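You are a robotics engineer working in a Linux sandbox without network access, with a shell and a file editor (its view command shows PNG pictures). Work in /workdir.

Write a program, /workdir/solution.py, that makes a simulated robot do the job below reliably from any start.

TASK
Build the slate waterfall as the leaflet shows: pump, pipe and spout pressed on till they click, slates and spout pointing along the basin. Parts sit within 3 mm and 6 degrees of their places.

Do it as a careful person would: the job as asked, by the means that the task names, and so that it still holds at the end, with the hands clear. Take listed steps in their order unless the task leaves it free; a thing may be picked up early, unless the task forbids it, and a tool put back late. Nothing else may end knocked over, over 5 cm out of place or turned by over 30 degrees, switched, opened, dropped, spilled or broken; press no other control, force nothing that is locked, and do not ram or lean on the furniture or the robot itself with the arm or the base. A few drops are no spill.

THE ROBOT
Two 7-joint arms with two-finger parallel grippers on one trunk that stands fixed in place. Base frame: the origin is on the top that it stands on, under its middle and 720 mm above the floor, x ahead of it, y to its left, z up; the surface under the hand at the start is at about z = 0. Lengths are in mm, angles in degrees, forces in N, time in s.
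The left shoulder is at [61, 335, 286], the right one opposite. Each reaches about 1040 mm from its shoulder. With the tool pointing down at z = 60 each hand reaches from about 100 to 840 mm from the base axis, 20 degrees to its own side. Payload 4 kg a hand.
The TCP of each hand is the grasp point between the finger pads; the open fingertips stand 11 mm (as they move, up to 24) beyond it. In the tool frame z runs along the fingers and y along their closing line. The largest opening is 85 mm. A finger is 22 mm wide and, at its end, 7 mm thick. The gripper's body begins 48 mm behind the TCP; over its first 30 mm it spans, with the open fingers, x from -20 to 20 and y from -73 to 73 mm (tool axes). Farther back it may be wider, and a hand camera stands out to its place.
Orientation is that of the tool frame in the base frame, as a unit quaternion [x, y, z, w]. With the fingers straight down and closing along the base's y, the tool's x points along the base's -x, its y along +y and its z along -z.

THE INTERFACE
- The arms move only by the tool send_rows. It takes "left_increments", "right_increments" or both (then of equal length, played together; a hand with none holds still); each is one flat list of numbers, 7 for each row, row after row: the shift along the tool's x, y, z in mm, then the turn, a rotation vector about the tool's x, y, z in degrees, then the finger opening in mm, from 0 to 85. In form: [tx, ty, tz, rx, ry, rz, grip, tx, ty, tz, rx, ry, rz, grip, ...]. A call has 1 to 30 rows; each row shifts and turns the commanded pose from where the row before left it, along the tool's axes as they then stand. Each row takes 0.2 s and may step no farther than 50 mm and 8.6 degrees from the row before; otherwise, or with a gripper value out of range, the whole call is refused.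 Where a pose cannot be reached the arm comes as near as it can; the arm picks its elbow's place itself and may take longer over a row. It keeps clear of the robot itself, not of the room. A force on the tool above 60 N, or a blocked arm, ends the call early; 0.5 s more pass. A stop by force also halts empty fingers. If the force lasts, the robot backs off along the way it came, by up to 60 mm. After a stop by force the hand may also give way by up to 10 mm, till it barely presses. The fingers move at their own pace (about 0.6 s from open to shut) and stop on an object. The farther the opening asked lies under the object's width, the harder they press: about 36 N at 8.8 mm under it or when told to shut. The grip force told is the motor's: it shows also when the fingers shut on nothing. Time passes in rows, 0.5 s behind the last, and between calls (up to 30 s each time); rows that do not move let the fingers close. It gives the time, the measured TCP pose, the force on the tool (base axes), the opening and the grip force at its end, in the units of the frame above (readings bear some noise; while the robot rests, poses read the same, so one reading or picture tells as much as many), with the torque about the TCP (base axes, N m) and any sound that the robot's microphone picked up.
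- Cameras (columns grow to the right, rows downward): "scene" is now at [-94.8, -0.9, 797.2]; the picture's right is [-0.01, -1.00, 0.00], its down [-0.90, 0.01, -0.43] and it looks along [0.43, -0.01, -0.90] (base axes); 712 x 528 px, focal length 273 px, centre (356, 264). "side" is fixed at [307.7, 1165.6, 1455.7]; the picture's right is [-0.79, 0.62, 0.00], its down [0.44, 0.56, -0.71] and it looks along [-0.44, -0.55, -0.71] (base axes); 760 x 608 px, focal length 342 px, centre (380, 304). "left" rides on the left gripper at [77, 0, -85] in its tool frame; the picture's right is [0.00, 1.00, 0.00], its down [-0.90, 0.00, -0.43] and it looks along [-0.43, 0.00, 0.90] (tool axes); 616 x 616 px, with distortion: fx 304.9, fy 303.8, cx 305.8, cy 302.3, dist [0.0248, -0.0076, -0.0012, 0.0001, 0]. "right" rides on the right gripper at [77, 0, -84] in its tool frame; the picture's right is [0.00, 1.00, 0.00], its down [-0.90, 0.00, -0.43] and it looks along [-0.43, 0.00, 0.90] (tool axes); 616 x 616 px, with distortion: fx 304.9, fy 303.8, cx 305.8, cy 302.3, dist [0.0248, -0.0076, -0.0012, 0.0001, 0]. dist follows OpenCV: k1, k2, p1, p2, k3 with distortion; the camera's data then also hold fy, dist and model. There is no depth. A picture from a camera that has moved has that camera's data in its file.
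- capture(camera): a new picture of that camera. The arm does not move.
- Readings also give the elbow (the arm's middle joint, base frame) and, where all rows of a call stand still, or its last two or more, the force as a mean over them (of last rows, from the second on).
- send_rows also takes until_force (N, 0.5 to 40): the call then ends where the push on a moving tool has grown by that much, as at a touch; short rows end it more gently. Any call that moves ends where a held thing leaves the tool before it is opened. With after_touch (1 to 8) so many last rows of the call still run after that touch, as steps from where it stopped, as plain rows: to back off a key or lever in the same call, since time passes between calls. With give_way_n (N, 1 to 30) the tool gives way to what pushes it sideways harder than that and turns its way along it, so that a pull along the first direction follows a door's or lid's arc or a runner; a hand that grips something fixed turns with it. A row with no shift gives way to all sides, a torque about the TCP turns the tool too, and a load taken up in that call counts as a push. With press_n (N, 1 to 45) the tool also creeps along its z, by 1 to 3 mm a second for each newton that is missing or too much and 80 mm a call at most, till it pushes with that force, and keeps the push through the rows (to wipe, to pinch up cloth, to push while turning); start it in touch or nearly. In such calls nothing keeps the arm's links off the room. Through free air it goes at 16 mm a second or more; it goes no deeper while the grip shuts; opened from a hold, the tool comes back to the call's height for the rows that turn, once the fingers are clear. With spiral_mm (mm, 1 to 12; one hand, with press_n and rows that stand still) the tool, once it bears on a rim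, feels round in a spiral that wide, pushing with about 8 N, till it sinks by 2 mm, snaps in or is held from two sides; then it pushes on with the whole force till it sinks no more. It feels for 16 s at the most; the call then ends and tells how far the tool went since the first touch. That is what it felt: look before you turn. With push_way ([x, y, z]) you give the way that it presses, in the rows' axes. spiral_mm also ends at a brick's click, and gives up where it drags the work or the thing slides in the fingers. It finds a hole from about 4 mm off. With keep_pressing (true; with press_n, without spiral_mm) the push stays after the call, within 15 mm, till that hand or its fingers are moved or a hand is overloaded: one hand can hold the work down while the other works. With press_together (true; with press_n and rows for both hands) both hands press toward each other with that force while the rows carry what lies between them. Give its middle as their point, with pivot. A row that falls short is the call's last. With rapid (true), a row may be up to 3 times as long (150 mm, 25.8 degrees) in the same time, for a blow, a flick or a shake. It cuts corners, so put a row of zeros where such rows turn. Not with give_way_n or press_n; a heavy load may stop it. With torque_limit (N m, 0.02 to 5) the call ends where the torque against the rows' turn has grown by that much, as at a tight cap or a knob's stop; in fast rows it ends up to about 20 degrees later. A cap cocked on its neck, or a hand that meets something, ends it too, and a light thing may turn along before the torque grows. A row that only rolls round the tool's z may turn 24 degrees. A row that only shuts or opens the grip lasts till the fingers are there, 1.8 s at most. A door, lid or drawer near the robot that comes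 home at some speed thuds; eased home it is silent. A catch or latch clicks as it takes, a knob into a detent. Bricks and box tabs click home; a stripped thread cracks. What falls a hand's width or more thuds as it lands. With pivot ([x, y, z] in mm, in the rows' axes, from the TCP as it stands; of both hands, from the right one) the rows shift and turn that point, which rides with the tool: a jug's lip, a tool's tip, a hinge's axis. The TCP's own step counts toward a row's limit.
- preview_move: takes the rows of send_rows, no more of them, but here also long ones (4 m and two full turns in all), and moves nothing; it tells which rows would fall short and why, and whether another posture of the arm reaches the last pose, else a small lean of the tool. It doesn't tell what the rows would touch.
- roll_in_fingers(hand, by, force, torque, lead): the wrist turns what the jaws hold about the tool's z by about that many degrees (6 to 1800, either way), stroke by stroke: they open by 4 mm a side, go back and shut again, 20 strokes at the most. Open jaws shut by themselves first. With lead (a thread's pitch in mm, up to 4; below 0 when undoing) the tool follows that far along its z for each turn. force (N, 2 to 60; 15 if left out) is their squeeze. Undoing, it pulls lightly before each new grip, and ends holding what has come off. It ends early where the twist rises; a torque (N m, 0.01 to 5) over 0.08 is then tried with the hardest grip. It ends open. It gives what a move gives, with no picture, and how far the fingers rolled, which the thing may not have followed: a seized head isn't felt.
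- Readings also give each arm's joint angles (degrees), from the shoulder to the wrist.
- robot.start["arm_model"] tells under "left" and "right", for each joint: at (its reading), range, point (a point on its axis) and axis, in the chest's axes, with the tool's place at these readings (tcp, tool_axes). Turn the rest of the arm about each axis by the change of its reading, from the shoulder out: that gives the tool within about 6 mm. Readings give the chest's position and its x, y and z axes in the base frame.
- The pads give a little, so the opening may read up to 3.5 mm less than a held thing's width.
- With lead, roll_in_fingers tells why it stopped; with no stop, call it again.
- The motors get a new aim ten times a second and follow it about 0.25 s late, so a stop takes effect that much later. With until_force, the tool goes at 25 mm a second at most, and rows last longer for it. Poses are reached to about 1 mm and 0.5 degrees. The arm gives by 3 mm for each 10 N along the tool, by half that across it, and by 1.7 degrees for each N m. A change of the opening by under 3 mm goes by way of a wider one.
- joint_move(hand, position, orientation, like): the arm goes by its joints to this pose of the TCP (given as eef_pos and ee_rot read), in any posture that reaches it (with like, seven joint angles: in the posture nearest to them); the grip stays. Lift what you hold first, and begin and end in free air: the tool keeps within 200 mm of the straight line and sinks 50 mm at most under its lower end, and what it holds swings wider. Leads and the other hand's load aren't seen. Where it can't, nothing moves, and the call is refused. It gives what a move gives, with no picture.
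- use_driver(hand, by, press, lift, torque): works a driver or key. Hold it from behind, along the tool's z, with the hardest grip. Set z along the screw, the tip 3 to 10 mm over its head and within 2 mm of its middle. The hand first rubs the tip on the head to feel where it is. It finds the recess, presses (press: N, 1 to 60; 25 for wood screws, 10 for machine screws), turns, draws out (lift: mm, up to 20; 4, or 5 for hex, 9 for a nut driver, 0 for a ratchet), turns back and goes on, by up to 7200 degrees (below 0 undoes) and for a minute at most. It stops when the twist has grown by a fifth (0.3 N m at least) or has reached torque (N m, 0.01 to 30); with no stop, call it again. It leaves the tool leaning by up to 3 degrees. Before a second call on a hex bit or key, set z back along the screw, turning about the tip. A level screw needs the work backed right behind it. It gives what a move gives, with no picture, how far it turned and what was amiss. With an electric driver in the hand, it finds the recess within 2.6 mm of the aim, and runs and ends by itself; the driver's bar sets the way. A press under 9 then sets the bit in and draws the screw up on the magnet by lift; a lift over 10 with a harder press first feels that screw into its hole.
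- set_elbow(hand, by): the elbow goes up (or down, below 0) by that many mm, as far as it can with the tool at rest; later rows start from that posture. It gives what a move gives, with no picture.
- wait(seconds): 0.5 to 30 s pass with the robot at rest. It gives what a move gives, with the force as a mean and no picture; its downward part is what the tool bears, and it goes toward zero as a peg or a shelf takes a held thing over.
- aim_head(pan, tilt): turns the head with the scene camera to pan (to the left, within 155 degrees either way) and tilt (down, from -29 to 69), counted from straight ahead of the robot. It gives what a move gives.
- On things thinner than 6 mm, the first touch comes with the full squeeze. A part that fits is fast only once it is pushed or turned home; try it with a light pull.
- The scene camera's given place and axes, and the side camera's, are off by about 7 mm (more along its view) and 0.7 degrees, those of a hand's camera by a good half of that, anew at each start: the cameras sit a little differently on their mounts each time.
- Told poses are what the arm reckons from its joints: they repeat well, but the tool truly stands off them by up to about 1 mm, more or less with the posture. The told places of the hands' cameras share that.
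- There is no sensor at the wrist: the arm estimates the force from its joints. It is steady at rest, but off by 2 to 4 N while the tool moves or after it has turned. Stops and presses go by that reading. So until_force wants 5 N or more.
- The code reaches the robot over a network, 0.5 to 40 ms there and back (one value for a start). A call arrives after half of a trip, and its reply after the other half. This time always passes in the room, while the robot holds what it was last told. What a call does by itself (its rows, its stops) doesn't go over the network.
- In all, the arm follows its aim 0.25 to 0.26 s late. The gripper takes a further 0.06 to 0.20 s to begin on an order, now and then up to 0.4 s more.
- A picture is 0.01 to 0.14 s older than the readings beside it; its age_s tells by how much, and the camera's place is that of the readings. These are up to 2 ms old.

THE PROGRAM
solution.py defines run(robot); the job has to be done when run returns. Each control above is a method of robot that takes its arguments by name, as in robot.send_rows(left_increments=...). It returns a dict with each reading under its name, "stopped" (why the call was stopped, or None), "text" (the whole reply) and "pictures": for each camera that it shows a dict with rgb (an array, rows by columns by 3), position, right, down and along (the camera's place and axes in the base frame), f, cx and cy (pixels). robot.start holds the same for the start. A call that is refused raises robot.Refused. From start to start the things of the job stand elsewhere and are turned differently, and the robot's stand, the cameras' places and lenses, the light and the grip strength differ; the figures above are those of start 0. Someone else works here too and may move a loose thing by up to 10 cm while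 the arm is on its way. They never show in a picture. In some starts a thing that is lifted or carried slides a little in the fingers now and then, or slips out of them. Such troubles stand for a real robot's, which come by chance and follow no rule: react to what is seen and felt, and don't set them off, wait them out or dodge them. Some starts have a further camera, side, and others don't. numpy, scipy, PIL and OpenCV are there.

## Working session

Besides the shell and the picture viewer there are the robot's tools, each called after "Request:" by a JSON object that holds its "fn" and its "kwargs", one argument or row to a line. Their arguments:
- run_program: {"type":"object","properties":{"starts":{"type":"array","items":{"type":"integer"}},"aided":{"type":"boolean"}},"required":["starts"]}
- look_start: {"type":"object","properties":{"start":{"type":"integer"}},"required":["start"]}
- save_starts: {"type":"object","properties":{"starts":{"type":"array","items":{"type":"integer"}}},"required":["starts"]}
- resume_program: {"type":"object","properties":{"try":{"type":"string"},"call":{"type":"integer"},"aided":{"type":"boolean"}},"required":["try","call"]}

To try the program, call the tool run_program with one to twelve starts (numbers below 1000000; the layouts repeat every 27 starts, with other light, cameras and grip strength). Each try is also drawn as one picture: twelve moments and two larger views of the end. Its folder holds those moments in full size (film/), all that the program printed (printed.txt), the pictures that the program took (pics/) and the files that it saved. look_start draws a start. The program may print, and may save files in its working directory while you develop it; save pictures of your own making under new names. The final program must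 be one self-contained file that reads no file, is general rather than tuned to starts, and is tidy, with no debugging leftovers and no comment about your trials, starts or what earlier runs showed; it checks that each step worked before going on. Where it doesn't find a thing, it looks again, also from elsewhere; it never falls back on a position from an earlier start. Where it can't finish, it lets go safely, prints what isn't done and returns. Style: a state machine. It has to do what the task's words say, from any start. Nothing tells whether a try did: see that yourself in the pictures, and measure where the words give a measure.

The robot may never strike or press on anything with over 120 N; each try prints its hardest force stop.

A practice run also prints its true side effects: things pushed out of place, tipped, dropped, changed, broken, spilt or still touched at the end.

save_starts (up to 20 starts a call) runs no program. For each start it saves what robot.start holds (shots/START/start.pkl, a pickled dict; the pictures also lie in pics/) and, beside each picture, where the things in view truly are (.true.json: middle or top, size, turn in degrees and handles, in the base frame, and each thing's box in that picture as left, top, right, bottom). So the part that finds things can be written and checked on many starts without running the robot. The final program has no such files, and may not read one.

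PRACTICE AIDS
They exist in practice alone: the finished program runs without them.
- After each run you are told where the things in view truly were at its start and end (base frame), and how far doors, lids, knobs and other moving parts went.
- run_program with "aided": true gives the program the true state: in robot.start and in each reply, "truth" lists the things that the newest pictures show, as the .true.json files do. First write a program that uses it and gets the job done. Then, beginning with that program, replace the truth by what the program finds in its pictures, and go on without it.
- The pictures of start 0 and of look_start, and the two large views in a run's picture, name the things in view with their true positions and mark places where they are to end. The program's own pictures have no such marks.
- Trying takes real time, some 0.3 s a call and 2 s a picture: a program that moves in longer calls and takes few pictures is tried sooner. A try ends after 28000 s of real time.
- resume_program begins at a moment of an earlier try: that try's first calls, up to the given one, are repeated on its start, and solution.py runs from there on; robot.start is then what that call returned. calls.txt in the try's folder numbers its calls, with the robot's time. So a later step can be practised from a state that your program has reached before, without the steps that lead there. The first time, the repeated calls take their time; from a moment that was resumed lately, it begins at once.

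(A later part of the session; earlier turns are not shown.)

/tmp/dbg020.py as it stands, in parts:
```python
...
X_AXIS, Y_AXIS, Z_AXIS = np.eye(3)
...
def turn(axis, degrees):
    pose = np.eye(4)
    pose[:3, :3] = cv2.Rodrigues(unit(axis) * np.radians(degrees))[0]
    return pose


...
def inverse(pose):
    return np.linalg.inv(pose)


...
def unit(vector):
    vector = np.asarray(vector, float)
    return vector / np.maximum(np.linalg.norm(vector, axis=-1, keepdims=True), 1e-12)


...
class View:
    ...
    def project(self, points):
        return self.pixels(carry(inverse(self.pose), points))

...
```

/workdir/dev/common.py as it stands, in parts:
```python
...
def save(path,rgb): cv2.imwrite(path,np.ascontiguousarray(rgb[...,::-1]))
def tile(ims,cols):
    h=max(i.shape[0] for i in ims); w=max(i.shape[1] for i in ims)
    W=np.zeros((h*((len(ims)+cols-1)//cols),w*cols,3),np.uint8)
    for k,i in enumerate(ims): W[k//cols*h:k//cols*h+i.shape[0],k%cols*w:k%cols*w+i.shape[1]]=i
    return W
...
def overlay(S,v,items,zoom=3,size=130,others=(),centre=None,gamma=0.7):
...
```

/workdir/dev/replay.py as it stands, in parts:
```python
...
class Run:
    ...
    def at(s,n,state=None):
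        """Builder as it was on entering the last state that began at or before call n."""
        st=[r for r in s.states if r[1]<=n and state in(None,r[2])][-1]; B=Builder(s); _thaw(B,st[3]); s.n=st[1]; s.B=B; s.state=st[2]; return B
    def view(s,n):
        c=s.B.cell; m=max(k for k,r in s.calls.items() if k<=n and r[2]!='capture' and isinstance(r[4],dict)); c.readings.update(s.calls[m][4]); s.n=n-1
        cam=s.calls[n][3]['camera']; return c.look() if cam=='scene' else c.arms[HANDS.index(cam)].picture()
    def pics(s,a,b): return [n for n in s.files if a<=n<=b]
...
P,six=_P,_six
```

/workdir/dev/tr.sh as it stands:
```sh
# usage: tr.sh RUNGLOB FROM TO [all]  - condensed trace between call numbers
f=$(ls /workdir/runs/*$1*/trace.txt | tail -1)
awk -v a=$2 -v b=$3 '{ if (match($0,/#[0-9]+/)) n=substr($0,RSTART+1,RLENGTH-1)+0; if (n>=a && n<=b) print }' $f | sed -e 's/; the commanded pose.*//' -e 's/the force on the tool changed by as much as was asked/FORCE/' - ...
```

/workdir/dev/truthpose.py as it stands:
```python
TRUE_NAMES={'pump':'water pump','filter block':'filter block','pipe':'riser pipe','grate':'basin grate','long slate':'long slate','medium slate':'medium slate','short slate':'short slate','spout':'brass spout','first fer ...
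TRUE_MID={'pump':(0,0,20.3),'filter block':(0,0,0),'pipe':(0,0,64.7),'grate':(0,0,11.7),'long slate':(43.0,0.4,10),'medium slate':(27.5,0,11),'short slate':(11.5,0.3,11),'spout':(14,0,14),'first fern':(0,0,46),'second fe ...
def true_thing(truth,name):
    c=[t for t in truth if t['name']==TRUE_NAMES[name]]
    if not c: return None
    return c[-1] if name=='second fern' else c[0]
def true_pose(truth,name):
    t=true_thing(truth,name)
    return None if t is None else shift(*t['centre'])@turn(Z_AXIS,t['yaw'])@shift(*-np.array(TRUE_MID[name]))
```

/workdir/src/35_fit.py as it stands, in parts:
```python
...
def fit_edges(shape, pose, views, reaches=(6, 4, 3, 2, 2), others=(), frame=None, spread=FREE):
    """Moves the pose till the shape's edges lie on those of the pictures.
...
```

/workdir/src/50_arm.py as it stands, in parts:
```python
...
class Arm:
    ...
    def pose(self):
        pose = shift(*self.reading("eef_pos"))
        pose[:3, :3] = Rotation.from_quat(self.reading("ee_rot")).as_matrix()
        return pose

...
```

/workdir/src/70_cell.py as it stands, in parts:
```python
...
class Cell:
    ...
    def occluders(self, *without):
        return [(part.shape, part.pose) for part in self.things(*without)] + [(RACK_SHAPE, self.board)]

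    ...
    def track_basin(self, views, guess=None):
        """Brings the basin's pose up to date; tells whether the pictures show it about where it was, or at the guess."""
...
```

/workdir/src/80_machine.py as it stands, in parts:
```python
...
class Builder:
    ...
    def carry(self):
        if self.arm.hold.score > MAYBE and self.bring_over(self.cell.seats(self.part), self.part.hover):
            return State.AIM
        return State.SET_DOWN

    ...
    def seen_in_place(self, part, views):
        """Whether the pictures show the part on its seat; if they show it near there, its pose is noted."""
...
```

```bash
cd /workdir/dev; cat vsc.py; echo ------; cat vreg.py; echo -----; cat common.py | head -60; bash tr.sh 025_start701 348 460 all | grep -vE "joint" | head -70
```

```text
from replay import *
for name in sys.argv[1:]:
    R=Run(name); out=[]
    for k,st in enumerate(R.states[:-1]):
        if st[2] not in('VERIFY','REVIEW'): continue
        B=R.at(st[1],st[2]); c=B.cell; ns=R.pics(st[1]+1,R.states[k+1][1])
        if not ns: continue
        vs=[R.view(n) for n in ns]
        if not c.track_basin(vs): continue
        if st[2]=='REVIEW': out.append('|')
        for part in [B.part] if st[2]=='VERIFY' else c.kit[3:]:
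            seat=c.basin.pose@part.seat; f=fit_edges(part.shape,seat,vs,(8,5,3,2),c.occluders(part),seat,(3,3,3,2,2,10)); s=f'{part.name[:2]}{f.score*100:.0f}'
            if st[2]=='VERIFY' and part is not c.kit[-1]:
                q=c.kit[c.kit.index(part)+1]; part.pose=seat; seat=c.basin.pose@q.seat; f=fit_edges(q.shape,seat,vs,(8,5,3,2),c.occluders(q),seat,(3,3,3,2,2,10)); d,a=q.misplacement(f.pose,seat); s+=f'/{f.score*100:.0f}'+'!'*(d<2.8 and a<4.5 and f.score>.2)
            out.append(s)
    print(name[-3:],*out)
------
# vreg.py RUN : re-run the VERIFY / REVIEW fits and compare with the truth
from replay import *
exec(open('/workdir/dev/truthpose.py').read())
for name in sys.argv[1:]:
    R=Run(name); out=[]; E=[]
    for k,st in enumerate(R.states[:-1]):
        if st[2] not in('VERIFY','REVIEW'): continue
        B=R.at(st[1],st[2]); c=B.cell; ns=R.pics(st[1]+1,R.states[k+1][1])
        if not ns: continue
        vs=[R.view(n) for n in ns]
        if not c.track_basin(vs): continue
        for part in [B.part] if st[2]=='VERIFY' else c.kit[3:]:
            ok=B.seen_in_place(part,vs); seat=c.basin.pose@part.seat; d,a=part.misplacement(part.pose,seat)
            T=[t for t in R.calls[ns[-1]][4].get('truth',[]) if t['name']==TRUE_NAMES[part.name] and 'centre' in t]
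            if not T: continue
            m=carry(part.pose,TRUE_MID[part.name]); t=min(T,key=lambda t:length(m-t['centre'])); e=length(m-t['centre']); ey=0 if part.round else wrap(heading(part.pose[:3,0])-t['yaw'],180)
            E.append((e,ey))
            if not ok or e>2.5 or abs(ey)>1.6 or d>2 or a>2.5: out.append(f"  {st[2]} #{st[1]} {part.name} {ok} off {d:.1f} {a:.1f} err {e:.1f} {ey:.1f} tilt {t.get('tilt')}")
    print(name,len(E),np.sqrt(np.mean(np.square(E),axis=0))); print('\n'.join(out)) if out else 0
-----
import sys,glob,json,pickle,types,os,time
import numpy as np, cv2
def load_src(upto='99'):
    m=types.ModuleType('sol'); sys.modules['sol']=m
    for f in sorted(glob.glob('/workdir/src/*.py')):
        if os.path.basename(f)[:2]<=upto: exec(compile(open(f).read(),f,'exec'),m.__dict__)
    return m
def picture(path):
    p=json.load(open(path[:-4]+'.json')); p['rgb']=cv2.imread(path)[...,::-1].copy(); return p
def save(path,rgb): cv2.imwrite(path,np.ascontiguousarray(rgb[...,::-1]))
def tile(ims,cols):
    h=max(i.shape[0] for i in ims); w=max(i.shape[1] for i in ims)
    W=np.zeros((h*((len(ims)+cols-1)//cols),w*cols,3),np.uint8)
    for k,i in enumerate(ims): W[k//cols*h:k//cols*h+i.shape[0],k%cols*w:k%cols*w+i.shape[1]]=i
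    return W
def ortho(S,v,T,x0,x1,y0,y1,s=4,gamma=1.0,step=10):
    xs,ys=np.meshgrid(np.arange(x0,x1,1/s),np.arange(y1,y0,-1/s))
    px=v.project(S.carry(T,np.stack([xs,ys,0*xs],-1))).astype(np.float32)
    im=cv2.remap(v.rgb,px[...,0],px[...,1],cv2.INTER_CUBIC)
    im=(255*(im/255)**gamma).astype(np.uint8)
    for x in range(int(np.ceil(x0/step))*step,int(x1),step):
        for y in range(int(np.ceil(y0/step))*step,int(y1),step):
            cv2.circle(im,(int((x-x0)*s),int((y1-y)*s)),1,(255,0,0) if x and y else (0,255,255),-1)
        cv2.putText(im,str(x),(int((x-x0)*s)-8,10),0,0.33,(255,0,255),1)
    for y in range(int(np.ceil(y0/step))*step,int(y1),step): cv2.putText(im,str(y),(0,int((y1-y)*s)+3),0,0.33,(255,0,255),1)
    return im
def overlay(S,v,items,zoom=3,size=130,others=(),centre=None,gamma=0.7):
    sh,pose=items[0]
    c=v.project(S.carry(pose,sh.middle)) if centre is None else np.array(centre,float)
    A=np.array([[zoom,0,size*zoom/2-zoom*c[0]],[0,zoom,size*zoom/2-zoom*c[1]]])
    rgb=(255*(v.rgb/255)**gamma).astype(np.uint8); rgb[v.blocked>0,2]=160
    im=cv2.warpAffine(rgb,A,(int(size*zoom),)*2,flags=cv2.INTER_CUBIC)
    for sh,pose in items:
        m=S.match_edges(sh,pose,v,2,[o for o in others if o[0] is not sh])
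        if m is None: continue
        for p,t in zip(v.pixels(m.local),m.trust(2.5)/np.maximum(m.weight,1e-9)):
            cv2.circle(im,tuple(((A[:,:2]@p+A[:,2])*8).astype(int)),7,(0,255,0) if t>0.5 else (255,0,0),-1,cv2.LINE_AA,3)
    return im
CAM={'left':(77,0,-85),'right':(77,0,-84)}
def handview(S,f,mount,width=85):
    v=S.View(picture(f),mount)
    C=S.shift(77,0,-84.5); C[:3,:3]=np.array([[0,1,0],[-0.9026,0,-0.4305],[-0.4305,0,0.9026]]).T
    v.tool=v.told@S.inverse(C)
    for c in S.hand_solids(width): v.cover(S.carry(v.tool,c))
    return v
COL=dict(board=(120,110,60),bench=(90,70,50),rack=(150,100,60),table=(110,40,20),basin=(255,255,255),grate=(0,160,160),slate=(150,150,255),pump=(255,0,255),filter=(0,0,255),brass=(255,255,0),pot=(255,130,130),pipe=(255,80,0),leaf=(0,255,0))
def classes(v): return np.clip(sum(v.share(k)[...,None]/255*np.array(c) for k,c in COL.items()),0,255).astype(np.uint8)
#348 pic 104 right
  held 0.74 moved [-0.0,-0.0,-0.0,-0.0,0.0,0.0]
  left 0.0
RELEASE short slate #348 t=685
#349 s r  -> [366.2,156.8,150.1] F[-3.0,-1.4,1.0] w53.2  
#350 s r  -> [366.4,156.9,190.9] F[-1.4,-0.4,0.4] w53.2  
VERIFY short slate #350 t=689
#352 pic 105 right
#354 pic 106 right
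  basin True [346.1,110.6,9.9] yaw -90.2 tilt 0.0
  in place short slate False [0.6,2.0,2.2,-0.6,-0.2,-0.3]
!! the short slate is not on its seat
CHOOSE short slate #354 t=695
LOCATE short slate #354 t=695
#360 pic 107 left
#362 pic 108 left
  sighting short slate 0.20 [325.2,159.9,160.7] yaw -49.7 tilt 125.6
#364 pic 109 left
  sighting short slate 0.42 [367.7,108.1,142.9] yaw -103.3 tilt 73.3
#366 pic 110 left
#368 pic 111 left
  sighting short slate 0.36 [301.5,36.0,54.7] yaw -147.7 tilt 71.7
#370 pic 112 left
#372 pic 113 left
  sighting short slate 0.54 [365.9,164.3,123.3] yaw -89.5 tilt 0.0
#374 pic 114 left
#376 pic 115 left
  sighting short slate 0.46 [478.9,469.3,45.4] yaw 67.7 tilt 138.4
#378 pic 116 left
  sighting short slate 0.53 [427.4,148.7,60.9] yaw 40.0 tilt 123.1
#381 pic 117 left
#384 pic 118 left
  sighting short slate 0.45 [538.4,-278.2,24.8] yaw 30.6 tilt 65.4
#390 pic 119 right
#392 pic 120 right
  sighting short slate 0.51 [375.4,-8.4,73.1] yaw -120.4 tilt 24.7
#396 pic 121 right
#399 pic 122 right
  sighting short slate 0.44 [510.8,-255.4,31.7] yaw -77.5 tilt 62.6
#406 pic 123 left
  sighting short slate 0.38 [57.0,492.4,47.1] yaw 119.5 tilt 129.0
#409 pic 124 left
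#411 pic 125 left
  sighting short slate 0.13 [17.8,495.1,42.9] yaw -172.0 tilt 96.0
#416 pic 126 right
  sighting short slate 0.43 [514.6,-249.9,25.3] yaw -104.5 tilt 67.8
#418 pic 127 right
#421 pic 128 right
  sighting short slate 0.27 [515.6,-271.4,35.3] yaw -76.5 tilt 97.8
#424 pic 129 right
#427 pic 130 right
  sighting short slate 0.37 [508.2,-270.0,37.7] yaw 86.0 tilt 73.5
#429 pic 131 right
#432 pic 132 right
  sighting short slate 0.38 [509.5,-247.9,33.1] yaw -98.9 tilt 71.1
#435 pic 133 right
  sighting short slate 0.00 None
#440 pic 134 left
  sighting short slate 0.43 [187.7,493.9,38.5] yaw 168.4 tilt 115.2
#442 pic 135 left
#445 pic 136 left
  sighting short slate 0.00 None
#449 pic 137 left
  sighting short slate 0.34 [329.6,160.4,110.6] yaw 131.7 tilt 114.9
#452 pic 138 left
#455 pic 139 left
  sighting short slate 0.44 [365.5,164.9,124.1] yaw -89.6 tilt 0.0
#457 pic 140 left
#459 pic 141 left
  sighting short slate 0.57 [144.3,454.5,27.0] yaw 65.1 tilt 41.1
```

```bash
cd /workdir/dev; cat > v1.py <<'E'
from replay import *
R=Run('025_start701'); B=R.at(350,'VERIFY'); c=B.cell; part=B.part
vs=[R.view(n) for n in (352,354)]
print(P(c.basin.pose)); c.track_basin(vs); print(P(c.basin.pose)); seat=c.basin.pose@part.seat
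f=fit_edges(part.shape,seat,vs,(8,5,3,2),c.occluders(part),seat,(3,3,3,2,2,10)); print(f.score,six(inverse(seat)@f.pose))
for a in range(-18,19,6):
    f=fit_edges(part.shape,seat@turn(Z_AXIS,a),vs,(8,5,3,2),c.occluders(part),seat,(3,3,3,2,2,10)); print(a,f.score,six(inverse(seat)@f.pose))
for v in vs: print(v.eye, unit(carry(seat,part.shape.middle)-v.eye), six(v.mount.error))
B.seen_in_place(part,vs)
save('/tmp/a.png',tile([overlay(S,v,[(part.shape,part.pose),(c.basin.shape,c.basin.pose)],1.6,420,c.occluders()) for v in vs],2))
E
python3 v1.py; grep -n "in place\|mount\|calib" ../runs/025_start701/trace.txt | head -30
```

```text
[347.3, 109.7, 9.9] yaw -90.1 tilt 0.0
[346.1, 110.6, 9.9] yaw -90.2 tilt 0.0
0.6524548378922296 [0.6, 2.0, 2.2, -0.6, -0.2, -0.5]
-18 0.3458545064844005 [0.7, 1.5, 0.6, -0.2, 0.0, -15.5]
-12 0.3442452356855413 [0.7, 1.4, 0.4, -0.2, 0.1, -14.5]
-6 0.6513199540395955 [0.6, 2.0, 2.1, -0.6, -0.3, -0.6]
0 0.6524548378922296 [0.6, 2.0, 2.2, -0.6, -0.2, -0.5]
6 0.6555025710823215 [0.6, 2.0, 2.2, -0.6, -0.2, -0.3]
12 0.6549585848151636 [0.6, 1.9, 2.2, -0.5, -0.1, -0.2]
18 0.40487131648608543 [0.9, 1.1, -1.0, -0.2, 0.3, 9.2]
[294.67 170.66 316.91] [ 0.36 -0.08 -0.93] [2.6, -3.2, 4.3, 0.3, -0.2, -0.1]
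[379.86  89.43 319.32] [-0.08  0.33 -0.94] [2.6, -3.2, 4.3, 0.3, -0.2, -0.1]
170:      in place pump True [-0.0, -0.1, -0.6, 0.2, -0.1, 0.0]
234:      in place filter block True [0.6, -0.1, -0.3, 0.0, 0.0, -0.5]
290:      in place pipe True [-0.1, -0.1, -0.4, 0.1, -0.1, -0.0]
351:      in place grate True [-0.2, 0.6, -0.4, 0.4, 0.1, 0.0]
432:      in place long slate True [-0.6, 0.2, 0.6, -0.4, -0.2, -0.2]
488:      in place medium slate True [-0.0, 0.4, 0.4, -0.2, -0.1, -0.3]
544:      in place short slate False [0.6, 2.0, 2.2, -0.6, -0.2, -0.3]
```

View /tmp/a.png

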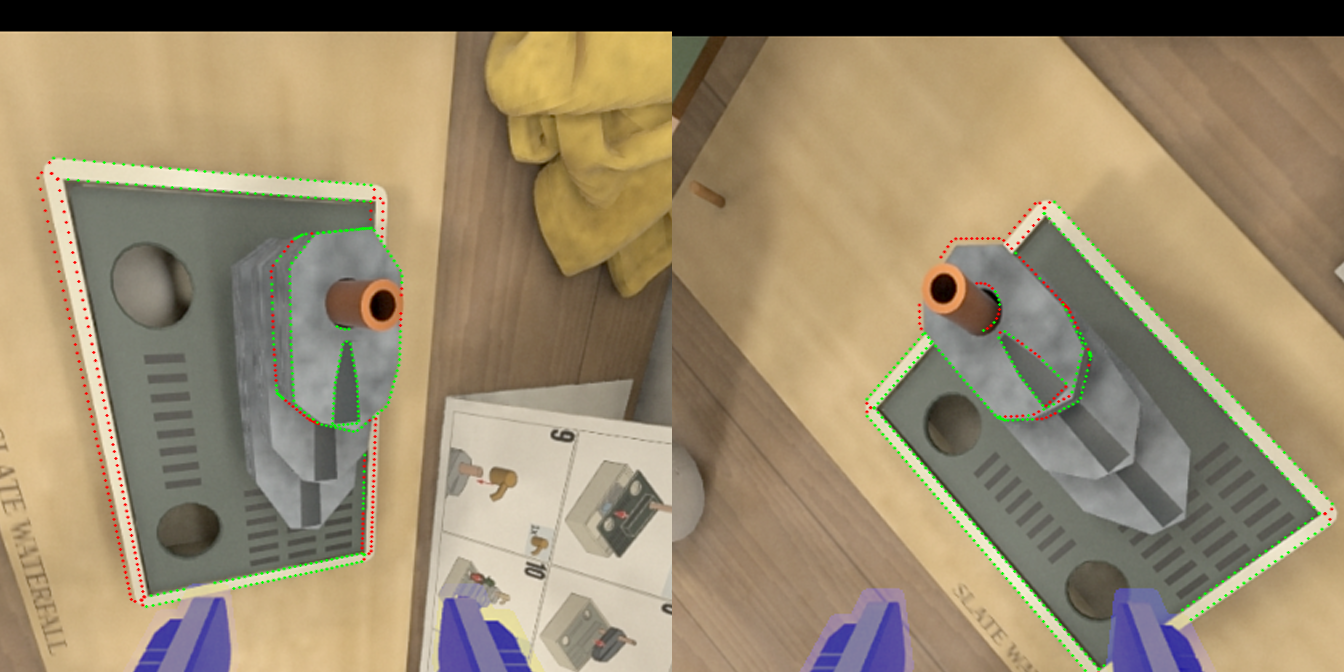

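```bash
cd /workdir/dev; cat > v2.py <<'E'
from replay import *
R=Run('025_start701'); B=R.at(350,'VERIFY'); c=B.cell; part=B.part; arm=B.arm
for n in (351,352,353,354):
    r=R.calls[n]; print(n,r[2],{k:v for k,v in r[3].items()}); 
    if r[2]=='capture':
        p=r[4]['pictures']['right']; print({k:v for k,v in p.items() if k!='rgb'}); print([k for k in r[4] if k!='pictures'], r[4].get('right_eef_pos')); print(r[4]['text'][:300]); v=R.view(n); print(v.told[:3,3])
        f=fit_edges(c.basin.shape,c.basin.pose,[v],(9,6,4,2,2),c.occluders(c.basin)); print(f.score,six(inverse(c.basin.pose)@f.pose))
        f=fit_edges(c.basin.shape,c.basin.pose,[v],(9,6,4,2,2),c.occluders(c.basin),spread=(30,30,1,.01,.01,30)); print(f.score,six(inverse(c.basin.pose)@f.pose))
    else: print({k:v for k,v in r[4].items() if k.startswith('right') or k=='time'})
E
python3 v2.py
```

```text
351 joint_move {'hand': 'right', 'position': [323.0838415739507, 93.16368448805713, 243.22769314741885], 'like': [70.6500989979597, 23.411008017286232, 1.4832748026797607e-07, 93.33494624074667, 24.593434401714134, 58.12294411043178, 7.1539107041274095], 'orientation': [0.6941152380128942, 0.6941152380128943, 0.13492233454214744, 0.13492233454214742]}
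{'time': 691.5, 'right_eef_pos': [323.2, 93.3, 243.6], 'right_ee_rot': [0.694, 0.694, 0.137, 0.136], 'right_force': [-0.4, -3.0, 0.9], 'right_wrist_torque': [0.29, -0.05, 0.19], 'right_width': 53.2, 'right_finger_force': 0.0, 'right_joint angles': [70.9, 23.4, 0.2, 93.5, 24.7, 57.9, 6.9], 'right_elbow': [120.1, -174.0, 671.9]}
352 capture {'camera': 'right'}
{'position': array([291.9, 168.9, 321.1]), 'right': array([ 0.93, -0.  ,  0.38]), 'down': array([-0.16, -0.9 ,  0.4 ]), 'along': array([ 0.34, -0.43, -0.84]), 'f': 304.9, 'cx': 305.8, 'cy': 302.3, 'fy': 303.8, 'dist': array([ 0.02, -0.01, -0.  ,  0.  ,  0.  ]), 'model': 'radial', 'age_s': 0.088}
['stopped', 'text', 'taken', 'truth'] None
taken
[290.29 169.61 320.76]
0.9356736017068314 [-1.0, 1.2, 0.3, 0.3, 0.0, -0.0]
0.9327627996412777 [-1.0, 0.9, 0.2, 0.0, -0.0, 0.0]
353 joint_move {'hand': 'right', 'position': [324.1749151917151, 69.14921464228058, 226.48743449856835], 'like': [46.80648527482757, 17.317706600260838, -8.706184413235334e-07, 106.2958412871527, -22.440110744423194, 42.209122284495024, 13.047630797806908], 'orientation': [0.906905263343999, 0.37565245986462725, 0.07301944127683066, -0.1762845254474305]}
{'time': 695.1, 'right_eef_pos': [324.0, 69.0, 226.4], 'right_ee_rot': [0.907, 0.376, 0.072, -0.177], 'right_force': [-2.2, -2.2, -0.6], 'right_wrist_torque': [0.26, -0.49, -0.24], 'right_width': 53.2, 'right_finger_force': 0.0, 'right_joint angles': [44.6, 17.5, -2.6, 106.2, -21.5, 42.0, 12.2], 'right_elbow': [154.0, -245.1, 687.0]}
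354 capture {'camera': 'right'}
{'position': array([379.2,  86.2, 324.3]), 'right': array([ 0.71, -0.66, -0.27]), 'down': array([-0.64, -0.75,  0.16]), 'along': array([-0.31,  0.06, -0.95]), 'f': 304.9, 'cx': 305.8, 'cy': 302.3, 'fy': 303.8, 'dist': array([ 0.02, -0.01, -0.  ,  0.  ,  0.  ]), 'model': 'radial', 'age_s': 0.104}
['stopped', 'text', 'taken', 'truth'] None
taken
[377.3   88.48 324.59]
0.9395279740623557 [0.1, -1.3, -0.3, -0.2, -0.2, -0.0]
0.9363490586633392 [0.0, -1.2, -0.2, -0.0, -0.0, -0.0]
```

```bash
cd /workdir; cat src/37_find.py; cat dev/ed.py
```

```text
# ---------------------------------------------------------------- finding things

GROUND_STEP = 5
UNSEEN = 0.35                   # what a hidden piece of an outline counts for, between a wrong one (0) and a right one (1)
UPRIGHT_TURNS = spins(36)
ANY_TURNS = tuple(spin @ swing(up, Z_AXIS) for up in sphere_points(40) for spin in spins(10))


def find_board(view):
    """The board's pose, but for a half turn, from a picture of the whole bench; and how plainly it shows."""
    step, half = 5.0, 170
    origin = view.on_level(view.centre, 0)[0]
    xs, ys = np.meshgrid(*[np.arange(-half, half + 1) * step] * 2)
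    pixels = view.project(origin + np.stack([xs, ys, 0 * xs], axis=-1))
    light = cv2.GaussianBlur(sample(view.log_colours() @ np.float32([0, 2.5, -1.5]), pixels), (0, 0), 1.3)
    light[~view.shows(pixels)] = np.nan
    best = 0.0, None
    for angle in np.arange(-90, 90, 1.5):
        turned = cv2.warpAffine(light, cv2.getRotationMatrix2D((half, half), angle, 1), light.shape, borderValue=np.nan)
        slopes = np.nan_to_num(np.gradient(turned))
        squares = slopes * slopes
        along_y, along_x = np.tanh(slopes / 0.08) * (squares / (squares.sum(axis=0) + 1e-6)) ** 2
        for level in range(-170, 171, 10):
            scale = view.eye[2] / (view.eye[2] - level)
            a, b = (round(size * scale / step) for size in BOARD[1][:2])
            sides, ends = cv2.blur(along_y, (2 * a + 1, 1))[:, a:-a], cv2.blur(along_x, (1, 2 * b + 1))[b:-b]
            scores = (sides[:-2 * b] - sides[2 * b:]) / 3 + (ends[:, :-2 * a] - ends[:, 2 * a:]) / 6
            _, score, _, (column, row) = cv2.minMaxLoc(scores)
            if score > best[0]:
                middle = origin + carry(turn(Z_AXIS, angle), step * np.array([column + a - half, row + b - half, 0]))
                best = score, shift(*(view.eye + (middle - view.eye) / scale)) @ turn(Z_AXIS, angle)
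    return best[1], best[0]


def find_rim(views, around):
    """The pose near the given one at which the pictures best show the basin's rim."""
    step, half = 2, 130
    xs, ys = np.meshgrid(*[np.arange(-half, half + 1) * step] * 2)
    pattern = np.full((81, 111), -0.5, np.float32)
    pattern[4:-4, 4:-4], pattern[7:-7, 7:-7] = 1, 0
    fits = []
    for turned in (around @ turn(Z_AXIS, angle) for angle in range(-60, 61, 2)):
        points = carry(turned, np.stack([xs, ys, 0 * xs + RIM], axis=-1))
        share = np.mean([sample(view.share("basin"), view.project(points)) for view in views], axis=0, dtype=np.float32)
        _, score, _, corner = cv2.minMaxLoc(cv2.matchTemplate(share, pattern, cv2.TM_CCORR))
        fits.append(Fit(score, turned @ shift(*step * (np.add(corner, (55, 40)) - half))))
    return max(fits).pose


def board_colour(views, board):
    """How the pictures render the bare board: the yellower half of its top, with stray colours left out."""
    spots = carry(board, np.array(grid(range(-400, 341, 10), range(-120, 121, 10), (0,), 0))[:, :3])
    logs = []
    for view in views:
        pixels = view.project(spots)
        logs.append(sample(view.log_colours(), pixels[None])[0][view.shows(pixels)])
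    logs = np.vstack(logs)
    tones = (logs @ TO_TONES)[:, :2]
    chosen = tones.sum(axis=1) >= np.median(tones.sum(axis=1))
    for _ in range(3):
        distance = length(tones - np.median(tones[chosen], axis=0))
        chosen = distance <= max(0.07, distance.min())
    return np.median(logs[chosen], axis=0)


def likely_spots(shape, views, ground):
    """The points over the ground (a grid) where the pictures show a patch of the shape's colour and size, the best first."""
    colour = "leaf" if "leaf" in shape.colours else shape.colours[0]
    points = ground + Z_AXIS * min(np.ptp(shape.corners[:, 2]) / 2, 40)
    total, weight = 0.0, 1e-7
    for view in views:
        pixels = view.project(points)
        nearness = view.shows(pixels) / length(points - view.eye) ** 2
        total += nearness * sample(view.share(colour), pixels) / 255
        weight += nearness
    size = np.median(np.ptp(shape.corners, axis=0)) / GROUND_STEP
    patch = ndimage.white_tophat(total / weight, int(2.5 * size))
    patch = ndimage.gaussian_filter(patch, size / 3) - 0.7 * ndimage.gaussian_filter(patch, size)
    peaks = (patch == ndimage.maximum_filter(patch, int(size) + 7)) & (patch > 0.03)
    return points[peaks][np.argsort(-patch[peaks])]


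class Silhouettes:
    """Compares many poses of a shape at once with the patches of its colours in the pictures."""

    def __init__(self, shape, views):
        self.shape, self.views, self.maps = shape, views, []
        colours, self.layers = np.unique(shape.colours, return_inverse=True)
        self.centres = np.array([corners.mean(axis=0) for corners, _ in shape.solids])
        for view in views:
            maps = np.array([cv2.GaussianBlur(np.minimum(view.share(colour) / np.float32(190), 1), (0, 0), 1.0)
                             for colour in colours])
            maps[:, view.blocked > 0] = maps[:, [0, -1]] = maps[:, :, [0, -1]] = np.nan
            self.maps.append(maps)

    def outline(self, view, poses):
        eyes = np.einsum("nji,nj->ni", poses[:, :3, :3], view.eye - poses[:, :3, 3])
        sights = ((eyes - self.shape.middle) @ SIGHT_LINES.T).argmax(axis=1)
        return [table[sights] for table in self.shape.outlines]

    @staticmethod
    def pixels(view, poses, points):
        """Rows and columns of points given in the shape's frame, a set of them for each pose."""
        relative = inverse(view.pose) @ poses
        local = points.reshape(len(poses), -1, 3) @ relative[:, :3, :3].transpose(0, 2, 1) + relative[:, None, :3, 3]
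        pixels = view.pixels(local.reshape(points.shape)).round().astype(int)
        return pixels[..., 1].clip(0, view.height - 1), pixels[..., 0].clip(0, view.width - 1)

    def score(self, poses):
        """How well the shape's colours fill its outline, and nothing beyond it."""
        total = np.zeros(len(poses))
        for view, maps in zip(self.views, self.maps):
            points, across, solids = self.outline(view, poses)
            probes = np.stack([points - 2 * across, (points + self.centres[solids]) / 2, points + 3 * across], axis=1)
            shares = maps[(self.layers[solids][:, None], *self.pixels(view, poses, probes))]
            total += np.nan_to_num([0.5, 0.5, -1] @ shares, nan=UNSEEN).mean(axis=1)
        return total / len(self.views)

    def improve(self, poses, reach, ground, level):
        """Draws the outlines toward the borders of the patches within reach (mm), and the shape toward the ground."""
        steps, lever = np.linspace(-reach, reach, 8), self.shape.radius
        stiffness = np.tile(np.diag([0.3, 0.3, 0.3, 1e9 if level else 0.3, 1e9 if level else 0.3, 0.3]), (len(poses), 1, 1))
        up = np.c_[poses[:, 2, :3], np.zeros((len(poses), 3))][..., None]
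        lowest = (poses[:, 2, :3] @ self.shape.corners.T).min(axis=1) + poses[:, 2, 3]
        stiffness += 0.5 * up @ up.transpose(0, 2, 1)
        pull = 0.5 * up * (ground - lowest)[:, None, None]
        for view, maps in zip(self.views, self.maps):
            points, across, solids = self.outline(view, poses)
            probes = points[:, :, None] + steps[:, None] * across[:, :, None]
            shares = maps[(self.layers[solids][..., None], *self.pixels(view, poses, probes))]
            drops = np.nan_to_num(-np.diff(shares)).clip(0, 1) ** 2
            jacobian = np.concatenate([across, np.cross(points - self.shape.middle, across) / lever], axis=2)
            stiffness += jacobian.transpose(0, 2, 1) @ (jacobian * drops.sum(axis=2, keepdims=True))
            pull += jacobian.transpose(0, 2, 1) @ (drops @ (steps[1:] + steps[:-1])[:, None] / 2)
        step = np.linalg.solve(stiffness, pull)[..., 0]
        return poses @ placed(Rotation.from_rotvec(step[:, 3:] / lever).as_matrix(), self.shape.middle,
                              self.shape.middle + step[:, :3])


def placed(rotations, point, targets):
    """Poses with these rotations that put the point at the targets."""
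    poses = np.tile(np.eye(4), (len(rotations), 1, 1))
    poses[:, :3, :3], poses[:, :3, 3] = rotations, targets - rotations @ point
    return poses


def search_poses(silhouettes, spot, floor, level):
    """Likely poses of a shape that shows at the spot and rests at the floor's height, the best first."""
    shape, eye = silhouettes.shape, silhouettes.views[0].eye
    rotations = np.array(UPRIGHT_TURNS if level else UPRIGHT_TURNS + ANY_TURNS)[:, :3, :3]
    heights = floor + (rotations[:, 2] @ (shape.middle - shape.corners).T).max(axis=1)
    poses = placed(rotations, shape.middle, eye + (spot - eye) * (heights[:, None] - eye[2]) / (spot[2] - eye[2]))
    for reach, survivors in zip(np.geomspace(10 + shape.radius / 4, 4, 9), (400, 150, 90, 60, 40, 30, 30, 30, 30)):
        poses = silhouettes.improve(poses, reach, floor, level)
        poses = poses[np.argsort(-silhouettes.score(poses))[:survivors]]
    return poses[silhouettes.score(poses) > UNSEEN + 0.03]


def clearest(views, spot, radius):
    """The three pictures, at most, that show the room around the spot best."""
    shown = np.array([view.shows(view.project(spot + 0.7 * radius * SIGHT_LINES)).mean() for view in views])
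    merit = (shown > 0.4) * shown ** 3 / [length(view.eye - spot) for view in views]
    return [views[i] for i in np.argsort(-merit)[:3] if merit[i] > 0.4 * merit.max()]


def identify(part, views, spot, floor, others=(), plausible=lambda pose: 1.0):
    """The best fit of the part near the spot; its score also tells how well the part's colours fill it."""
    def fit_from(pose):
        fit = fit_edges(shape, pose, views, (8, 6, 4, 3, 2), others, spread=LEVEL if tilt(pose) < 0.1 else FREE)
        fit.score *= np.sqrt(np.clip(silhouettes.score(fit.pose[None])[0], 0, 1)) * plausible(fit.pose)
        return fit

    shape, nothing = part.shape, Fit(0.0, shift(*spot))
    views = clearest(views, spot, shape.radius)
    if not views:
        return nothing
    silhouettes = Silhouettes(shape, views)
    distinct = list(search_poses(silhouettes, spot, floor, True)[:1])
    for pose in () if part.fitted else search_poses(silhouettes, spot, floor, False):
        if all(part.misplacement(pose, other)[1] > 12 for other in distinct):
            distinct.append(pose)
    best = max(map(fit_from, distinct[:4]), default=nothing)
    if best.score < 0.2:
        return best
    flips = [turn(Z_AXIS, 180), turn(X_AXIS, 180), turn(Y_AXIS, 180), turn(X_AXIS, 90)][:1 if part.fitted else 4]
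    best = max(best, *(fit_from(best.pose @ about(shape.middle, flip)) for flip in flips))
    if not part.fitted and tilt(best.pose) < 15:
        level = levelled(best.pose, shape.middle)
        best = max(best, fit_from(level), fit_from(level @ turn(X_AXIS, 0.2)))
    return best


def find_basin_spot(basin, views, board):
    """The point over the board at which the pictures most likely show the basin, or None."""
    xs, ys = np.meshgrid(np.arange(-400, 401, GROUND_STEP), np.arange(-300, 191, GROUND_STEP))
    spots = likely_spots(basin.shape, views, carry(board, np.stack([xs, ys, 0 * xs], axis=-1)))
    return next(iter(spots[(np.abs(carry(inverse(board), spots)[:, :2]) < (340, 100)).all(axis=1)]), None)


def sight_basin(basin, views, board):
    """The best fit of the basin in any one of the pictures. The board may be higher or lower than it seemed."""
    best = Fit(0.0, None)
    for level in (shift(z=rise) @ board for rise in (0, 35, -35, 70, -70)):
        if best.score < SURE and (spot := find_basin_spot(basin, views, level)) is not None:
            best = max(best, *(identify(basin, [view], spot, level[2, 3]) for view in views))
    return best


def calibrate(mount, basin, views, board):
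    """Sets the mount from pictures of the basin from several sides. Gives the basin's pose, or None if they disagree."""
    mount.error, mount.calibrated = np.eye(4), False
    best = sight_basin(basin, views, board)
    if best.score < LIKELY:
        return None
    fits = [max(fit_edges(basin.shape, best.pose @ shift(*step), [view], (14, 9, 6, 4, 3, 2), spread=LEVEL)
                for step in ring(7, 0, sides=4)) for view in views]
    for _ in range(3):
        good = [(view, fit.pose) for view, fit in zip(views, fits) if fit.score > max(LIKELY, 0.75 * max(fits).score)]
        if len(good) < 3:
            return None
        pose, misfit = align_mount(mount, basin.shape, *zip(*good))
        fits = [fit_edges(basin.shape, pose, [view], (3, 2, 2), spread=(30, 30, 30, 1, 1, 30)) for view in views]
    mount.calibrated = len(good) > 3 and misfit < 1.6
    for view in views:
        view.cover()
    return pose if mount.calibrated else None


import glob
def sub(prefix,old,new,count=1):
    p=glob.glob(f'/workdir/src/{prefix}*.py')[0]; s=open(p).read()
    assert old in s,(prefix,old[:70])
    assert count!=1 or s.count(old)==1,('many',prefix,old[:70])
    open(p,'w').write(s.replace(old,new))
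def cut(prefix,start,end,new):
    """replace from `start` up to (not including) `end` (None: to the end of the file)"""
    p=glob.glob(f'/workdir/src/{prefix}*.py')[0]; s=open(p).read()
    assert s.count(start)==1,(prefix,start,s.count(start)); i=s.index(start); j=len(s) if end is None else s.index(end,i+1)
    open(p,'w').write(s[:i]+new+s[j:])
```

```bash
cd /workdir/dev; bash tr.sh 025_start705 360 520 | cut -c1-200
```

```text
  basin True [347.1,109.6,9.1] yaw -90.3 tilt 0.0
  goal-seat [0.2,0.1,-0.2,0.0,0.0,-0.0]
LOWER short slate #362 t=735
#366 s r UF12 -> [365.8,156.2,195.2] F[-0.7,1.8,-2.6] w44.1  
  left 45.9
#368 s r UF12 -> [365.9,156.4,149.9] F[0.2,-2.9,4.8] w44.1  
  left 0.6
RELEASE short slate #369 t=743
VERIFY short slate #371 t=747
  basin True [347.2,109.6,9.3] yaw -90.2 tilt 0.0
  in place short slate True [0.9,0.6,0.1,-0.3,-0.0,-0.0]
CHOOSE short slate #375 t=753
LOCATE spout #375 t=753
  sighting spout 0.49 [371.2,-429.5,0.2] yaw 10.2 tilt 0.0
PLAN spout #380 t=760
  plan spout right aside 1 cost 2.6 w 50 open 68.0 tool [14.0,3.5,34.9] yaw 90.0 tilt 170.0
PICK spout #380 t=760
#385 s r UF12 -> [384.5,-423.1,35.6] F[-1.4,0.8,-0.6] w68.5  
!! PICK: the fingers did not get to the spout
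RECOVER spout #388 t=780
CHOOSE spout #388 t=780
LOCATE spout #388 t=780
  sighting spout 0.59 [378.5,-430.2,4.2] yaw 7.1 tilt 25.9
PLAN spout #392 t=784
  plan spout left aside 1 cost 5.1 w 0 open 18.0 tool [-38.6,11.5,8.7] yaw -104.7 tilt 133.5
SHOVE spout #392 t=784
#401 s l UF12 -> [347.5,-423.9,28.6] F[0.9,0.4,-1.0] w17.6  
#402 s l UF12 -> [435.2,-413.7,28.8] F[-0.2,-1.0,1.1] w17.6  
CHOOSE spout #403 t=842
LOCATE spout #403 t=842
  sighting spout 0.36 [490.2,-445.4,8.2] yaw -38.6 tilt 76.3
  sighting spout 0.44 [477.4,-423.2,6.6] yaw 63.9 tilt 81.0
PLAN spout #417 t=872
  plan spout right aside 1 cost 2.5 w 40.0 open 50.0 tool [30.1,4.6,15.9] yaw -66.3 tilt 99.0
DRAG spout #417 t=872
#422 s r UF12 -> [485.1,-431.1,38.9] F[-0.3,-2.6,0.0] w50.4  
#424 s r  -> [484.5,-430.4,50.6] F[1.1,-2.5,0.6] w0.0 stopped in row 3: the held thing left the tool
#425 s r UF12 -> [445.4,-319.6,52.9] F[-1.2,1.2,-1.8] w0.0  
#426 s r UF12 -> [445.3,-319.2,51.8] F[-0.5,-0.2,0.5] w0.0  
CHOOSE spout #428 t=905
LOCATE spout #428 t=905
  sighting spout 0.36 [480.8,-422.6,6.6] yaw 99.2 tilt 61.4
  sighting spout 0.46 [490.7,-446.0,7.3] yaw -61.1 tilt 79.0
PLAN spout #439 t=920
  plan spout right aside 1 cost 5.9 w 8 open 26.0 tool [30.1,-0.0,37.5] yaw -0.0 tilt 170.0
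PICK spout #439 t=920
#450 s r UF12 -> [480.6,-417.4,43.8] F[0.7,-2.0,1.1] w25.6  
!! PICK: the fingers did not get to the spout
RECOVER spout #453 t=971
CHOOSE spout #453 t=971
LOCATE spout #453 t=971
  sighting spout 0.41 [545.8,198.2,23.6] yaw 64.8 tilt 76.6
  sighting spout 0.29 [529.9,268.6,36.4] yaw -58.8 tilt 155.6
  sighting spout 0.25 [519.0,331.8,8.5] yaw -104.7 tilt 43.9
  sighting spout 0.60 [481.5,-421.5,7.5] yaw -164.1 tilt 86.5
  sighting spout 0.47 [481.5,-421.6,10.7] yaw 35.0 tilt 89.1
PLAN spout #484 t=1034
  plan spout right aside 1 cost 4.5 w 28.0 open 46.0 tool [35.1,-0.1,2.3] yaw -158.4 tilt 61.5
DRAG spout #484 t=1034
!! DRAG: the spout is no longer where it was
RECOVER spout #487 t=1052
CHOOSE spout #487 t=1052
LOCATE spout #487 t=1052
  sighting spout 0.32 [481.7,-421.6,12.5] yaw -160.3 tilt 91.0
  sighting spout 0.37 [481.3,-421.8,9.6] yaw 50.7 tilt 82.2
  sighting spout 0.48 [491.6,-447.1,9.8] yaw 26.0 tilt 91.1
PLAN spout #500 t=1071
  plan spout right aside 1 cost 7.2 w 8 open 26.0 tool [38.4,0.0,33.6] yaw 180.0 tilt 140.0
PICK spout #500 t=1071
!! PICK: the spout is no longer where it was
RECOVER spout #504 t=1110
CHOOSE spout #504 t=1110
LOCATE spout #504 t=1110
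  sighting spout 0.47 [491.0,-446.6,10.0] yaw 25.2 tilt 91.0
PLAN spout #510 t=1119
  plan spout right aside 1 cost 7.2 w 8 open 26.0 tool [38.4,0.0,33.6] yaw 180.0 tilt 140.0
PICK spout #510 t=1119
!! PICK: the spout is no longer where it was
RECOVER spout #514 t=1158
CHOOSE spout #514 t=1158
LOCATE spout #514 t=1158
  sighting spout 0.47 [491.1,-447.4,10.5] yaw 27.6 tilt 91.7
PLAN spout #520 t=1166
  plan spout right aside 1 cost 7.6 w 8 open 26.0 tool [38.4,0.0,33.6] yaw 180.0 tilt 140.0
PICK spout #520 t=1166
```

```bash
cd /workdir/dev; cat tp.py; python3 tp.py 025_start705 spout 0 560 | head -40; cat > v3.py <<'E'
from replay import *
name=sys.argv[1]; R=Run(name); ims=[]
pt=np.array(eval(sys.argv[2]),float)
for n in map(int,sys.argv[3:]):
    B=R.at(n); c=B.cell; v=R.view(n)
    nx=[s for s in R.states if s[1]>=n][0]; B2=R.at(nx[1]); part=B2.part
    ims.append(overlay(S,v,[(part.shape,part.pose)],2.2,150,centre=v.project(pt)))
save('/tmp/a.png',tile(ims,4))
E
python3 -c "
from replay import *
R=Run('025_start705'); print(R.pics(375,440))"
```

```text
# tp.py RUN NAME FROM TO : true poses of a part at each picture
from replay import *
R=Run(sys.argv[1])
for n in range(int(sys.argv[3]),int(sys.argv[4])+1):
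    r=R.calls.get(n,[0]*5)[4]
    if isinstance(r,dict):
        for t in r.get('truth') or []:
            if sys.argv[2] in t['name'] and R.calls[n][2]=='capture': print(n,R.calls[n][2],t.get('centre') or t.get('top'),t.get('yaw'),t.get('tilt'))
10 capture [385.0, -427.0, 14.0] 9.0 0
14 capture [385.0, -427.0, 14.0] 9.0 0
16 capture [385.0, -427.0, 14.0] 9.0 0
18 capture [385.0, -427.0, 14.0] 9.0 0
22 capture [385.0, -427.0, 14.0] 9.0 0
24 capture [385.0, -427.0, 14.0] 9.0 0
26 capture [385.0, -427.0, 14.0] 9.0 0
28 capture [385.0, -427.0, 14.0] 9.0 0
34 capture [385.0, -427.0, 14.0] 9.0 0
36 capture [385.0, -427.0, 14.0] 9.0 0
38 capture [385.0, -427.0, 14.0] 9.0 0
41 capture [385.0, -427.0, 14.0] 9.0 0
43 capture [385.0, -427.0, 14.0] 9.0 0
45 capture [385.0, -427.0, 14.0] 9.0 0
47 capture [385.0, -427.0, 14.0] 9.0 0
52 capture [385.0, -427.0, 14.0] 9.0 0
54 capture [385.0, -427.0, 14.0] 9.0 0
56 capture [385.0, -427.0, 14.0] 9.0 0
58 capture [385.0, -427.0, 14.0] 9.0 0
63 capture [385.0, -427.0, 14.0] 9.0 0
65 capture [385.0, -427.0, 14.0] 9.0 0
72 capture [385.0, -427.0, 14.0] 9.0 0
74 capture [385.0, -427.0, 14.0] 9.0 0
76 capture [385.0, -427.0, 14.0] 9.0 0
81 capture [385.0, -427.0, 14.0] 9.0 0
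83 capture [385.0, -427.0, 14.0] 9.0 0
89 capture [385.0, -427.0, 14.0] 9.0 0
91 capture [385.0, -427.0, 14.0] 9.0 0
100 capture [385.0, -427.0, 14.0] 9.0 0
105 capture [385.0, -427.0, 14.0] 9.0 0
108 capture [385.0, -427.0, 14.0] 9.0 0
110 capture [385.0, -427.0, 14.0] 9.0 0
112 capture [385.0, -427.0, 14.0] 9.0 0
115 capture [385.0, -427.0, 14.0] 9.0 0
121 capture [385.0, -427.0, 14.0] 9.0 0
123 capture [385.0, -427.0, 14.0] 9.0 0
131 capture [385.0, -427.0, 14.0] 9.0 0
133 capture [385.0, -427.0, 14.0] 9.0 0
137 capture [385.0, -427.0, 14.0] 9.0 0
142 capture [385.0, -427.0, 14.0] 9.0 0
[375, 378, 380, 383, 390, 392, 399, 410, 412, 414, 417, 420, 431, 434, 437, 439]
```

```bash
cd /workdir/dev; bash tr.sh 025_start705 380 392 all | cut -c1-160;  python3 tp.py 025_start705 spout 375 560 | awk '{k=$3$4$5$6$7; if(k!=p)print; p=k}'; python3 v3.py 025_start705 "(385,-427,14)" 378 380 383 390 392 399; python3 - <<'E'
import cv2
a=cv2.imread('/tmp/a.png'); cv2.imwrite('/tmp/a1.png',a)
E
python3 v3.py 025_start705 "(480,-432,0)" 414 417 420 437 439;  python3 - <<'E'
import cv2,numpy as np
a=cv2.imread('/tmp/a1.png');b=cv2.imread('/tmp/a.png'); a[330:,990:]=b[330:,:330]; cv2.imwrite('/tmp/a.png',np.vstack([a,b[:330]]))
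E
```

```text
#380 pic 117 right
  sighting spout 0.49 [371.2,-429.5,0.2] yaw 10.2 tilt 0.0
PLAN spout #380 t=760
  plan spout right aside 1 cost 2.6 w 50 open 68.0 tool [14.0,3.5,34.9] yaw 90.0 tilt 170.0
PICK spout #380 t=760
#381 s r  -> [365.4,-409.5,120.1] F[-1.7,-2.8,2.5] w68.5  
#382 joint r  -> [382.7,-417.1,74.6] F[0.9,-2.4,0.0] w68.5  
#383 pic 118 right
#384 s r  -> [382.9,-417.1,74.8] F[2.3,-2.5,1.5] w68.5  
#385 s r UF12 -> [384.5,-423.1,35.6] F[-1.4,0.8,-0.6] w68.5  
#386 s r  -> [383.7,-423.1,40.8] F[-5.2,2.6,12.8] w30.0  
#387 s r  -> [383.9,-422.5,45.1] F[-1.0,1.3,0.0] w68.5  
#388 s r  -> [383.2,-417.4,65.2] F[-1.9,0.1,-2.1] w68.5  
!! PICK: the fingers did not get to the spout
RECOVER spout #388 t=780
CHOOSE spout #388 t=780
LOCATE spout #388 t=780
#389 joint r  -> [385.8,-453.0,119.8] F[-2.0,2.1,-2.3] w68.5  
#390 pic 119 right
#391 joint r  -> [376.2,-473.1,113.0] F[-2.0,0.5,-0.5] w68.5  
#392 pic 120 right
  sighting spout 0.59 [378.5,-430.2,4.2] yaw 7.1 tilt 25.9
PLAN spout #392 t=784
  plan spout left aside 1 cost 5.1 w 0 open 18.0 tool [-38.6,11.5,8.7] yaw -104.7 tilt 133.5
SHOVE spout #392 t=784
375 capture [385.0, -427.0, 14.0] 9.0 0
390 capture [397.0, -430.0, 12.0] 8.0 26
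410 capture [476.0, -439.0, 2.0] -154.0 91
431 capture [475.0, -438.0, 4.0] -159.0 90
```

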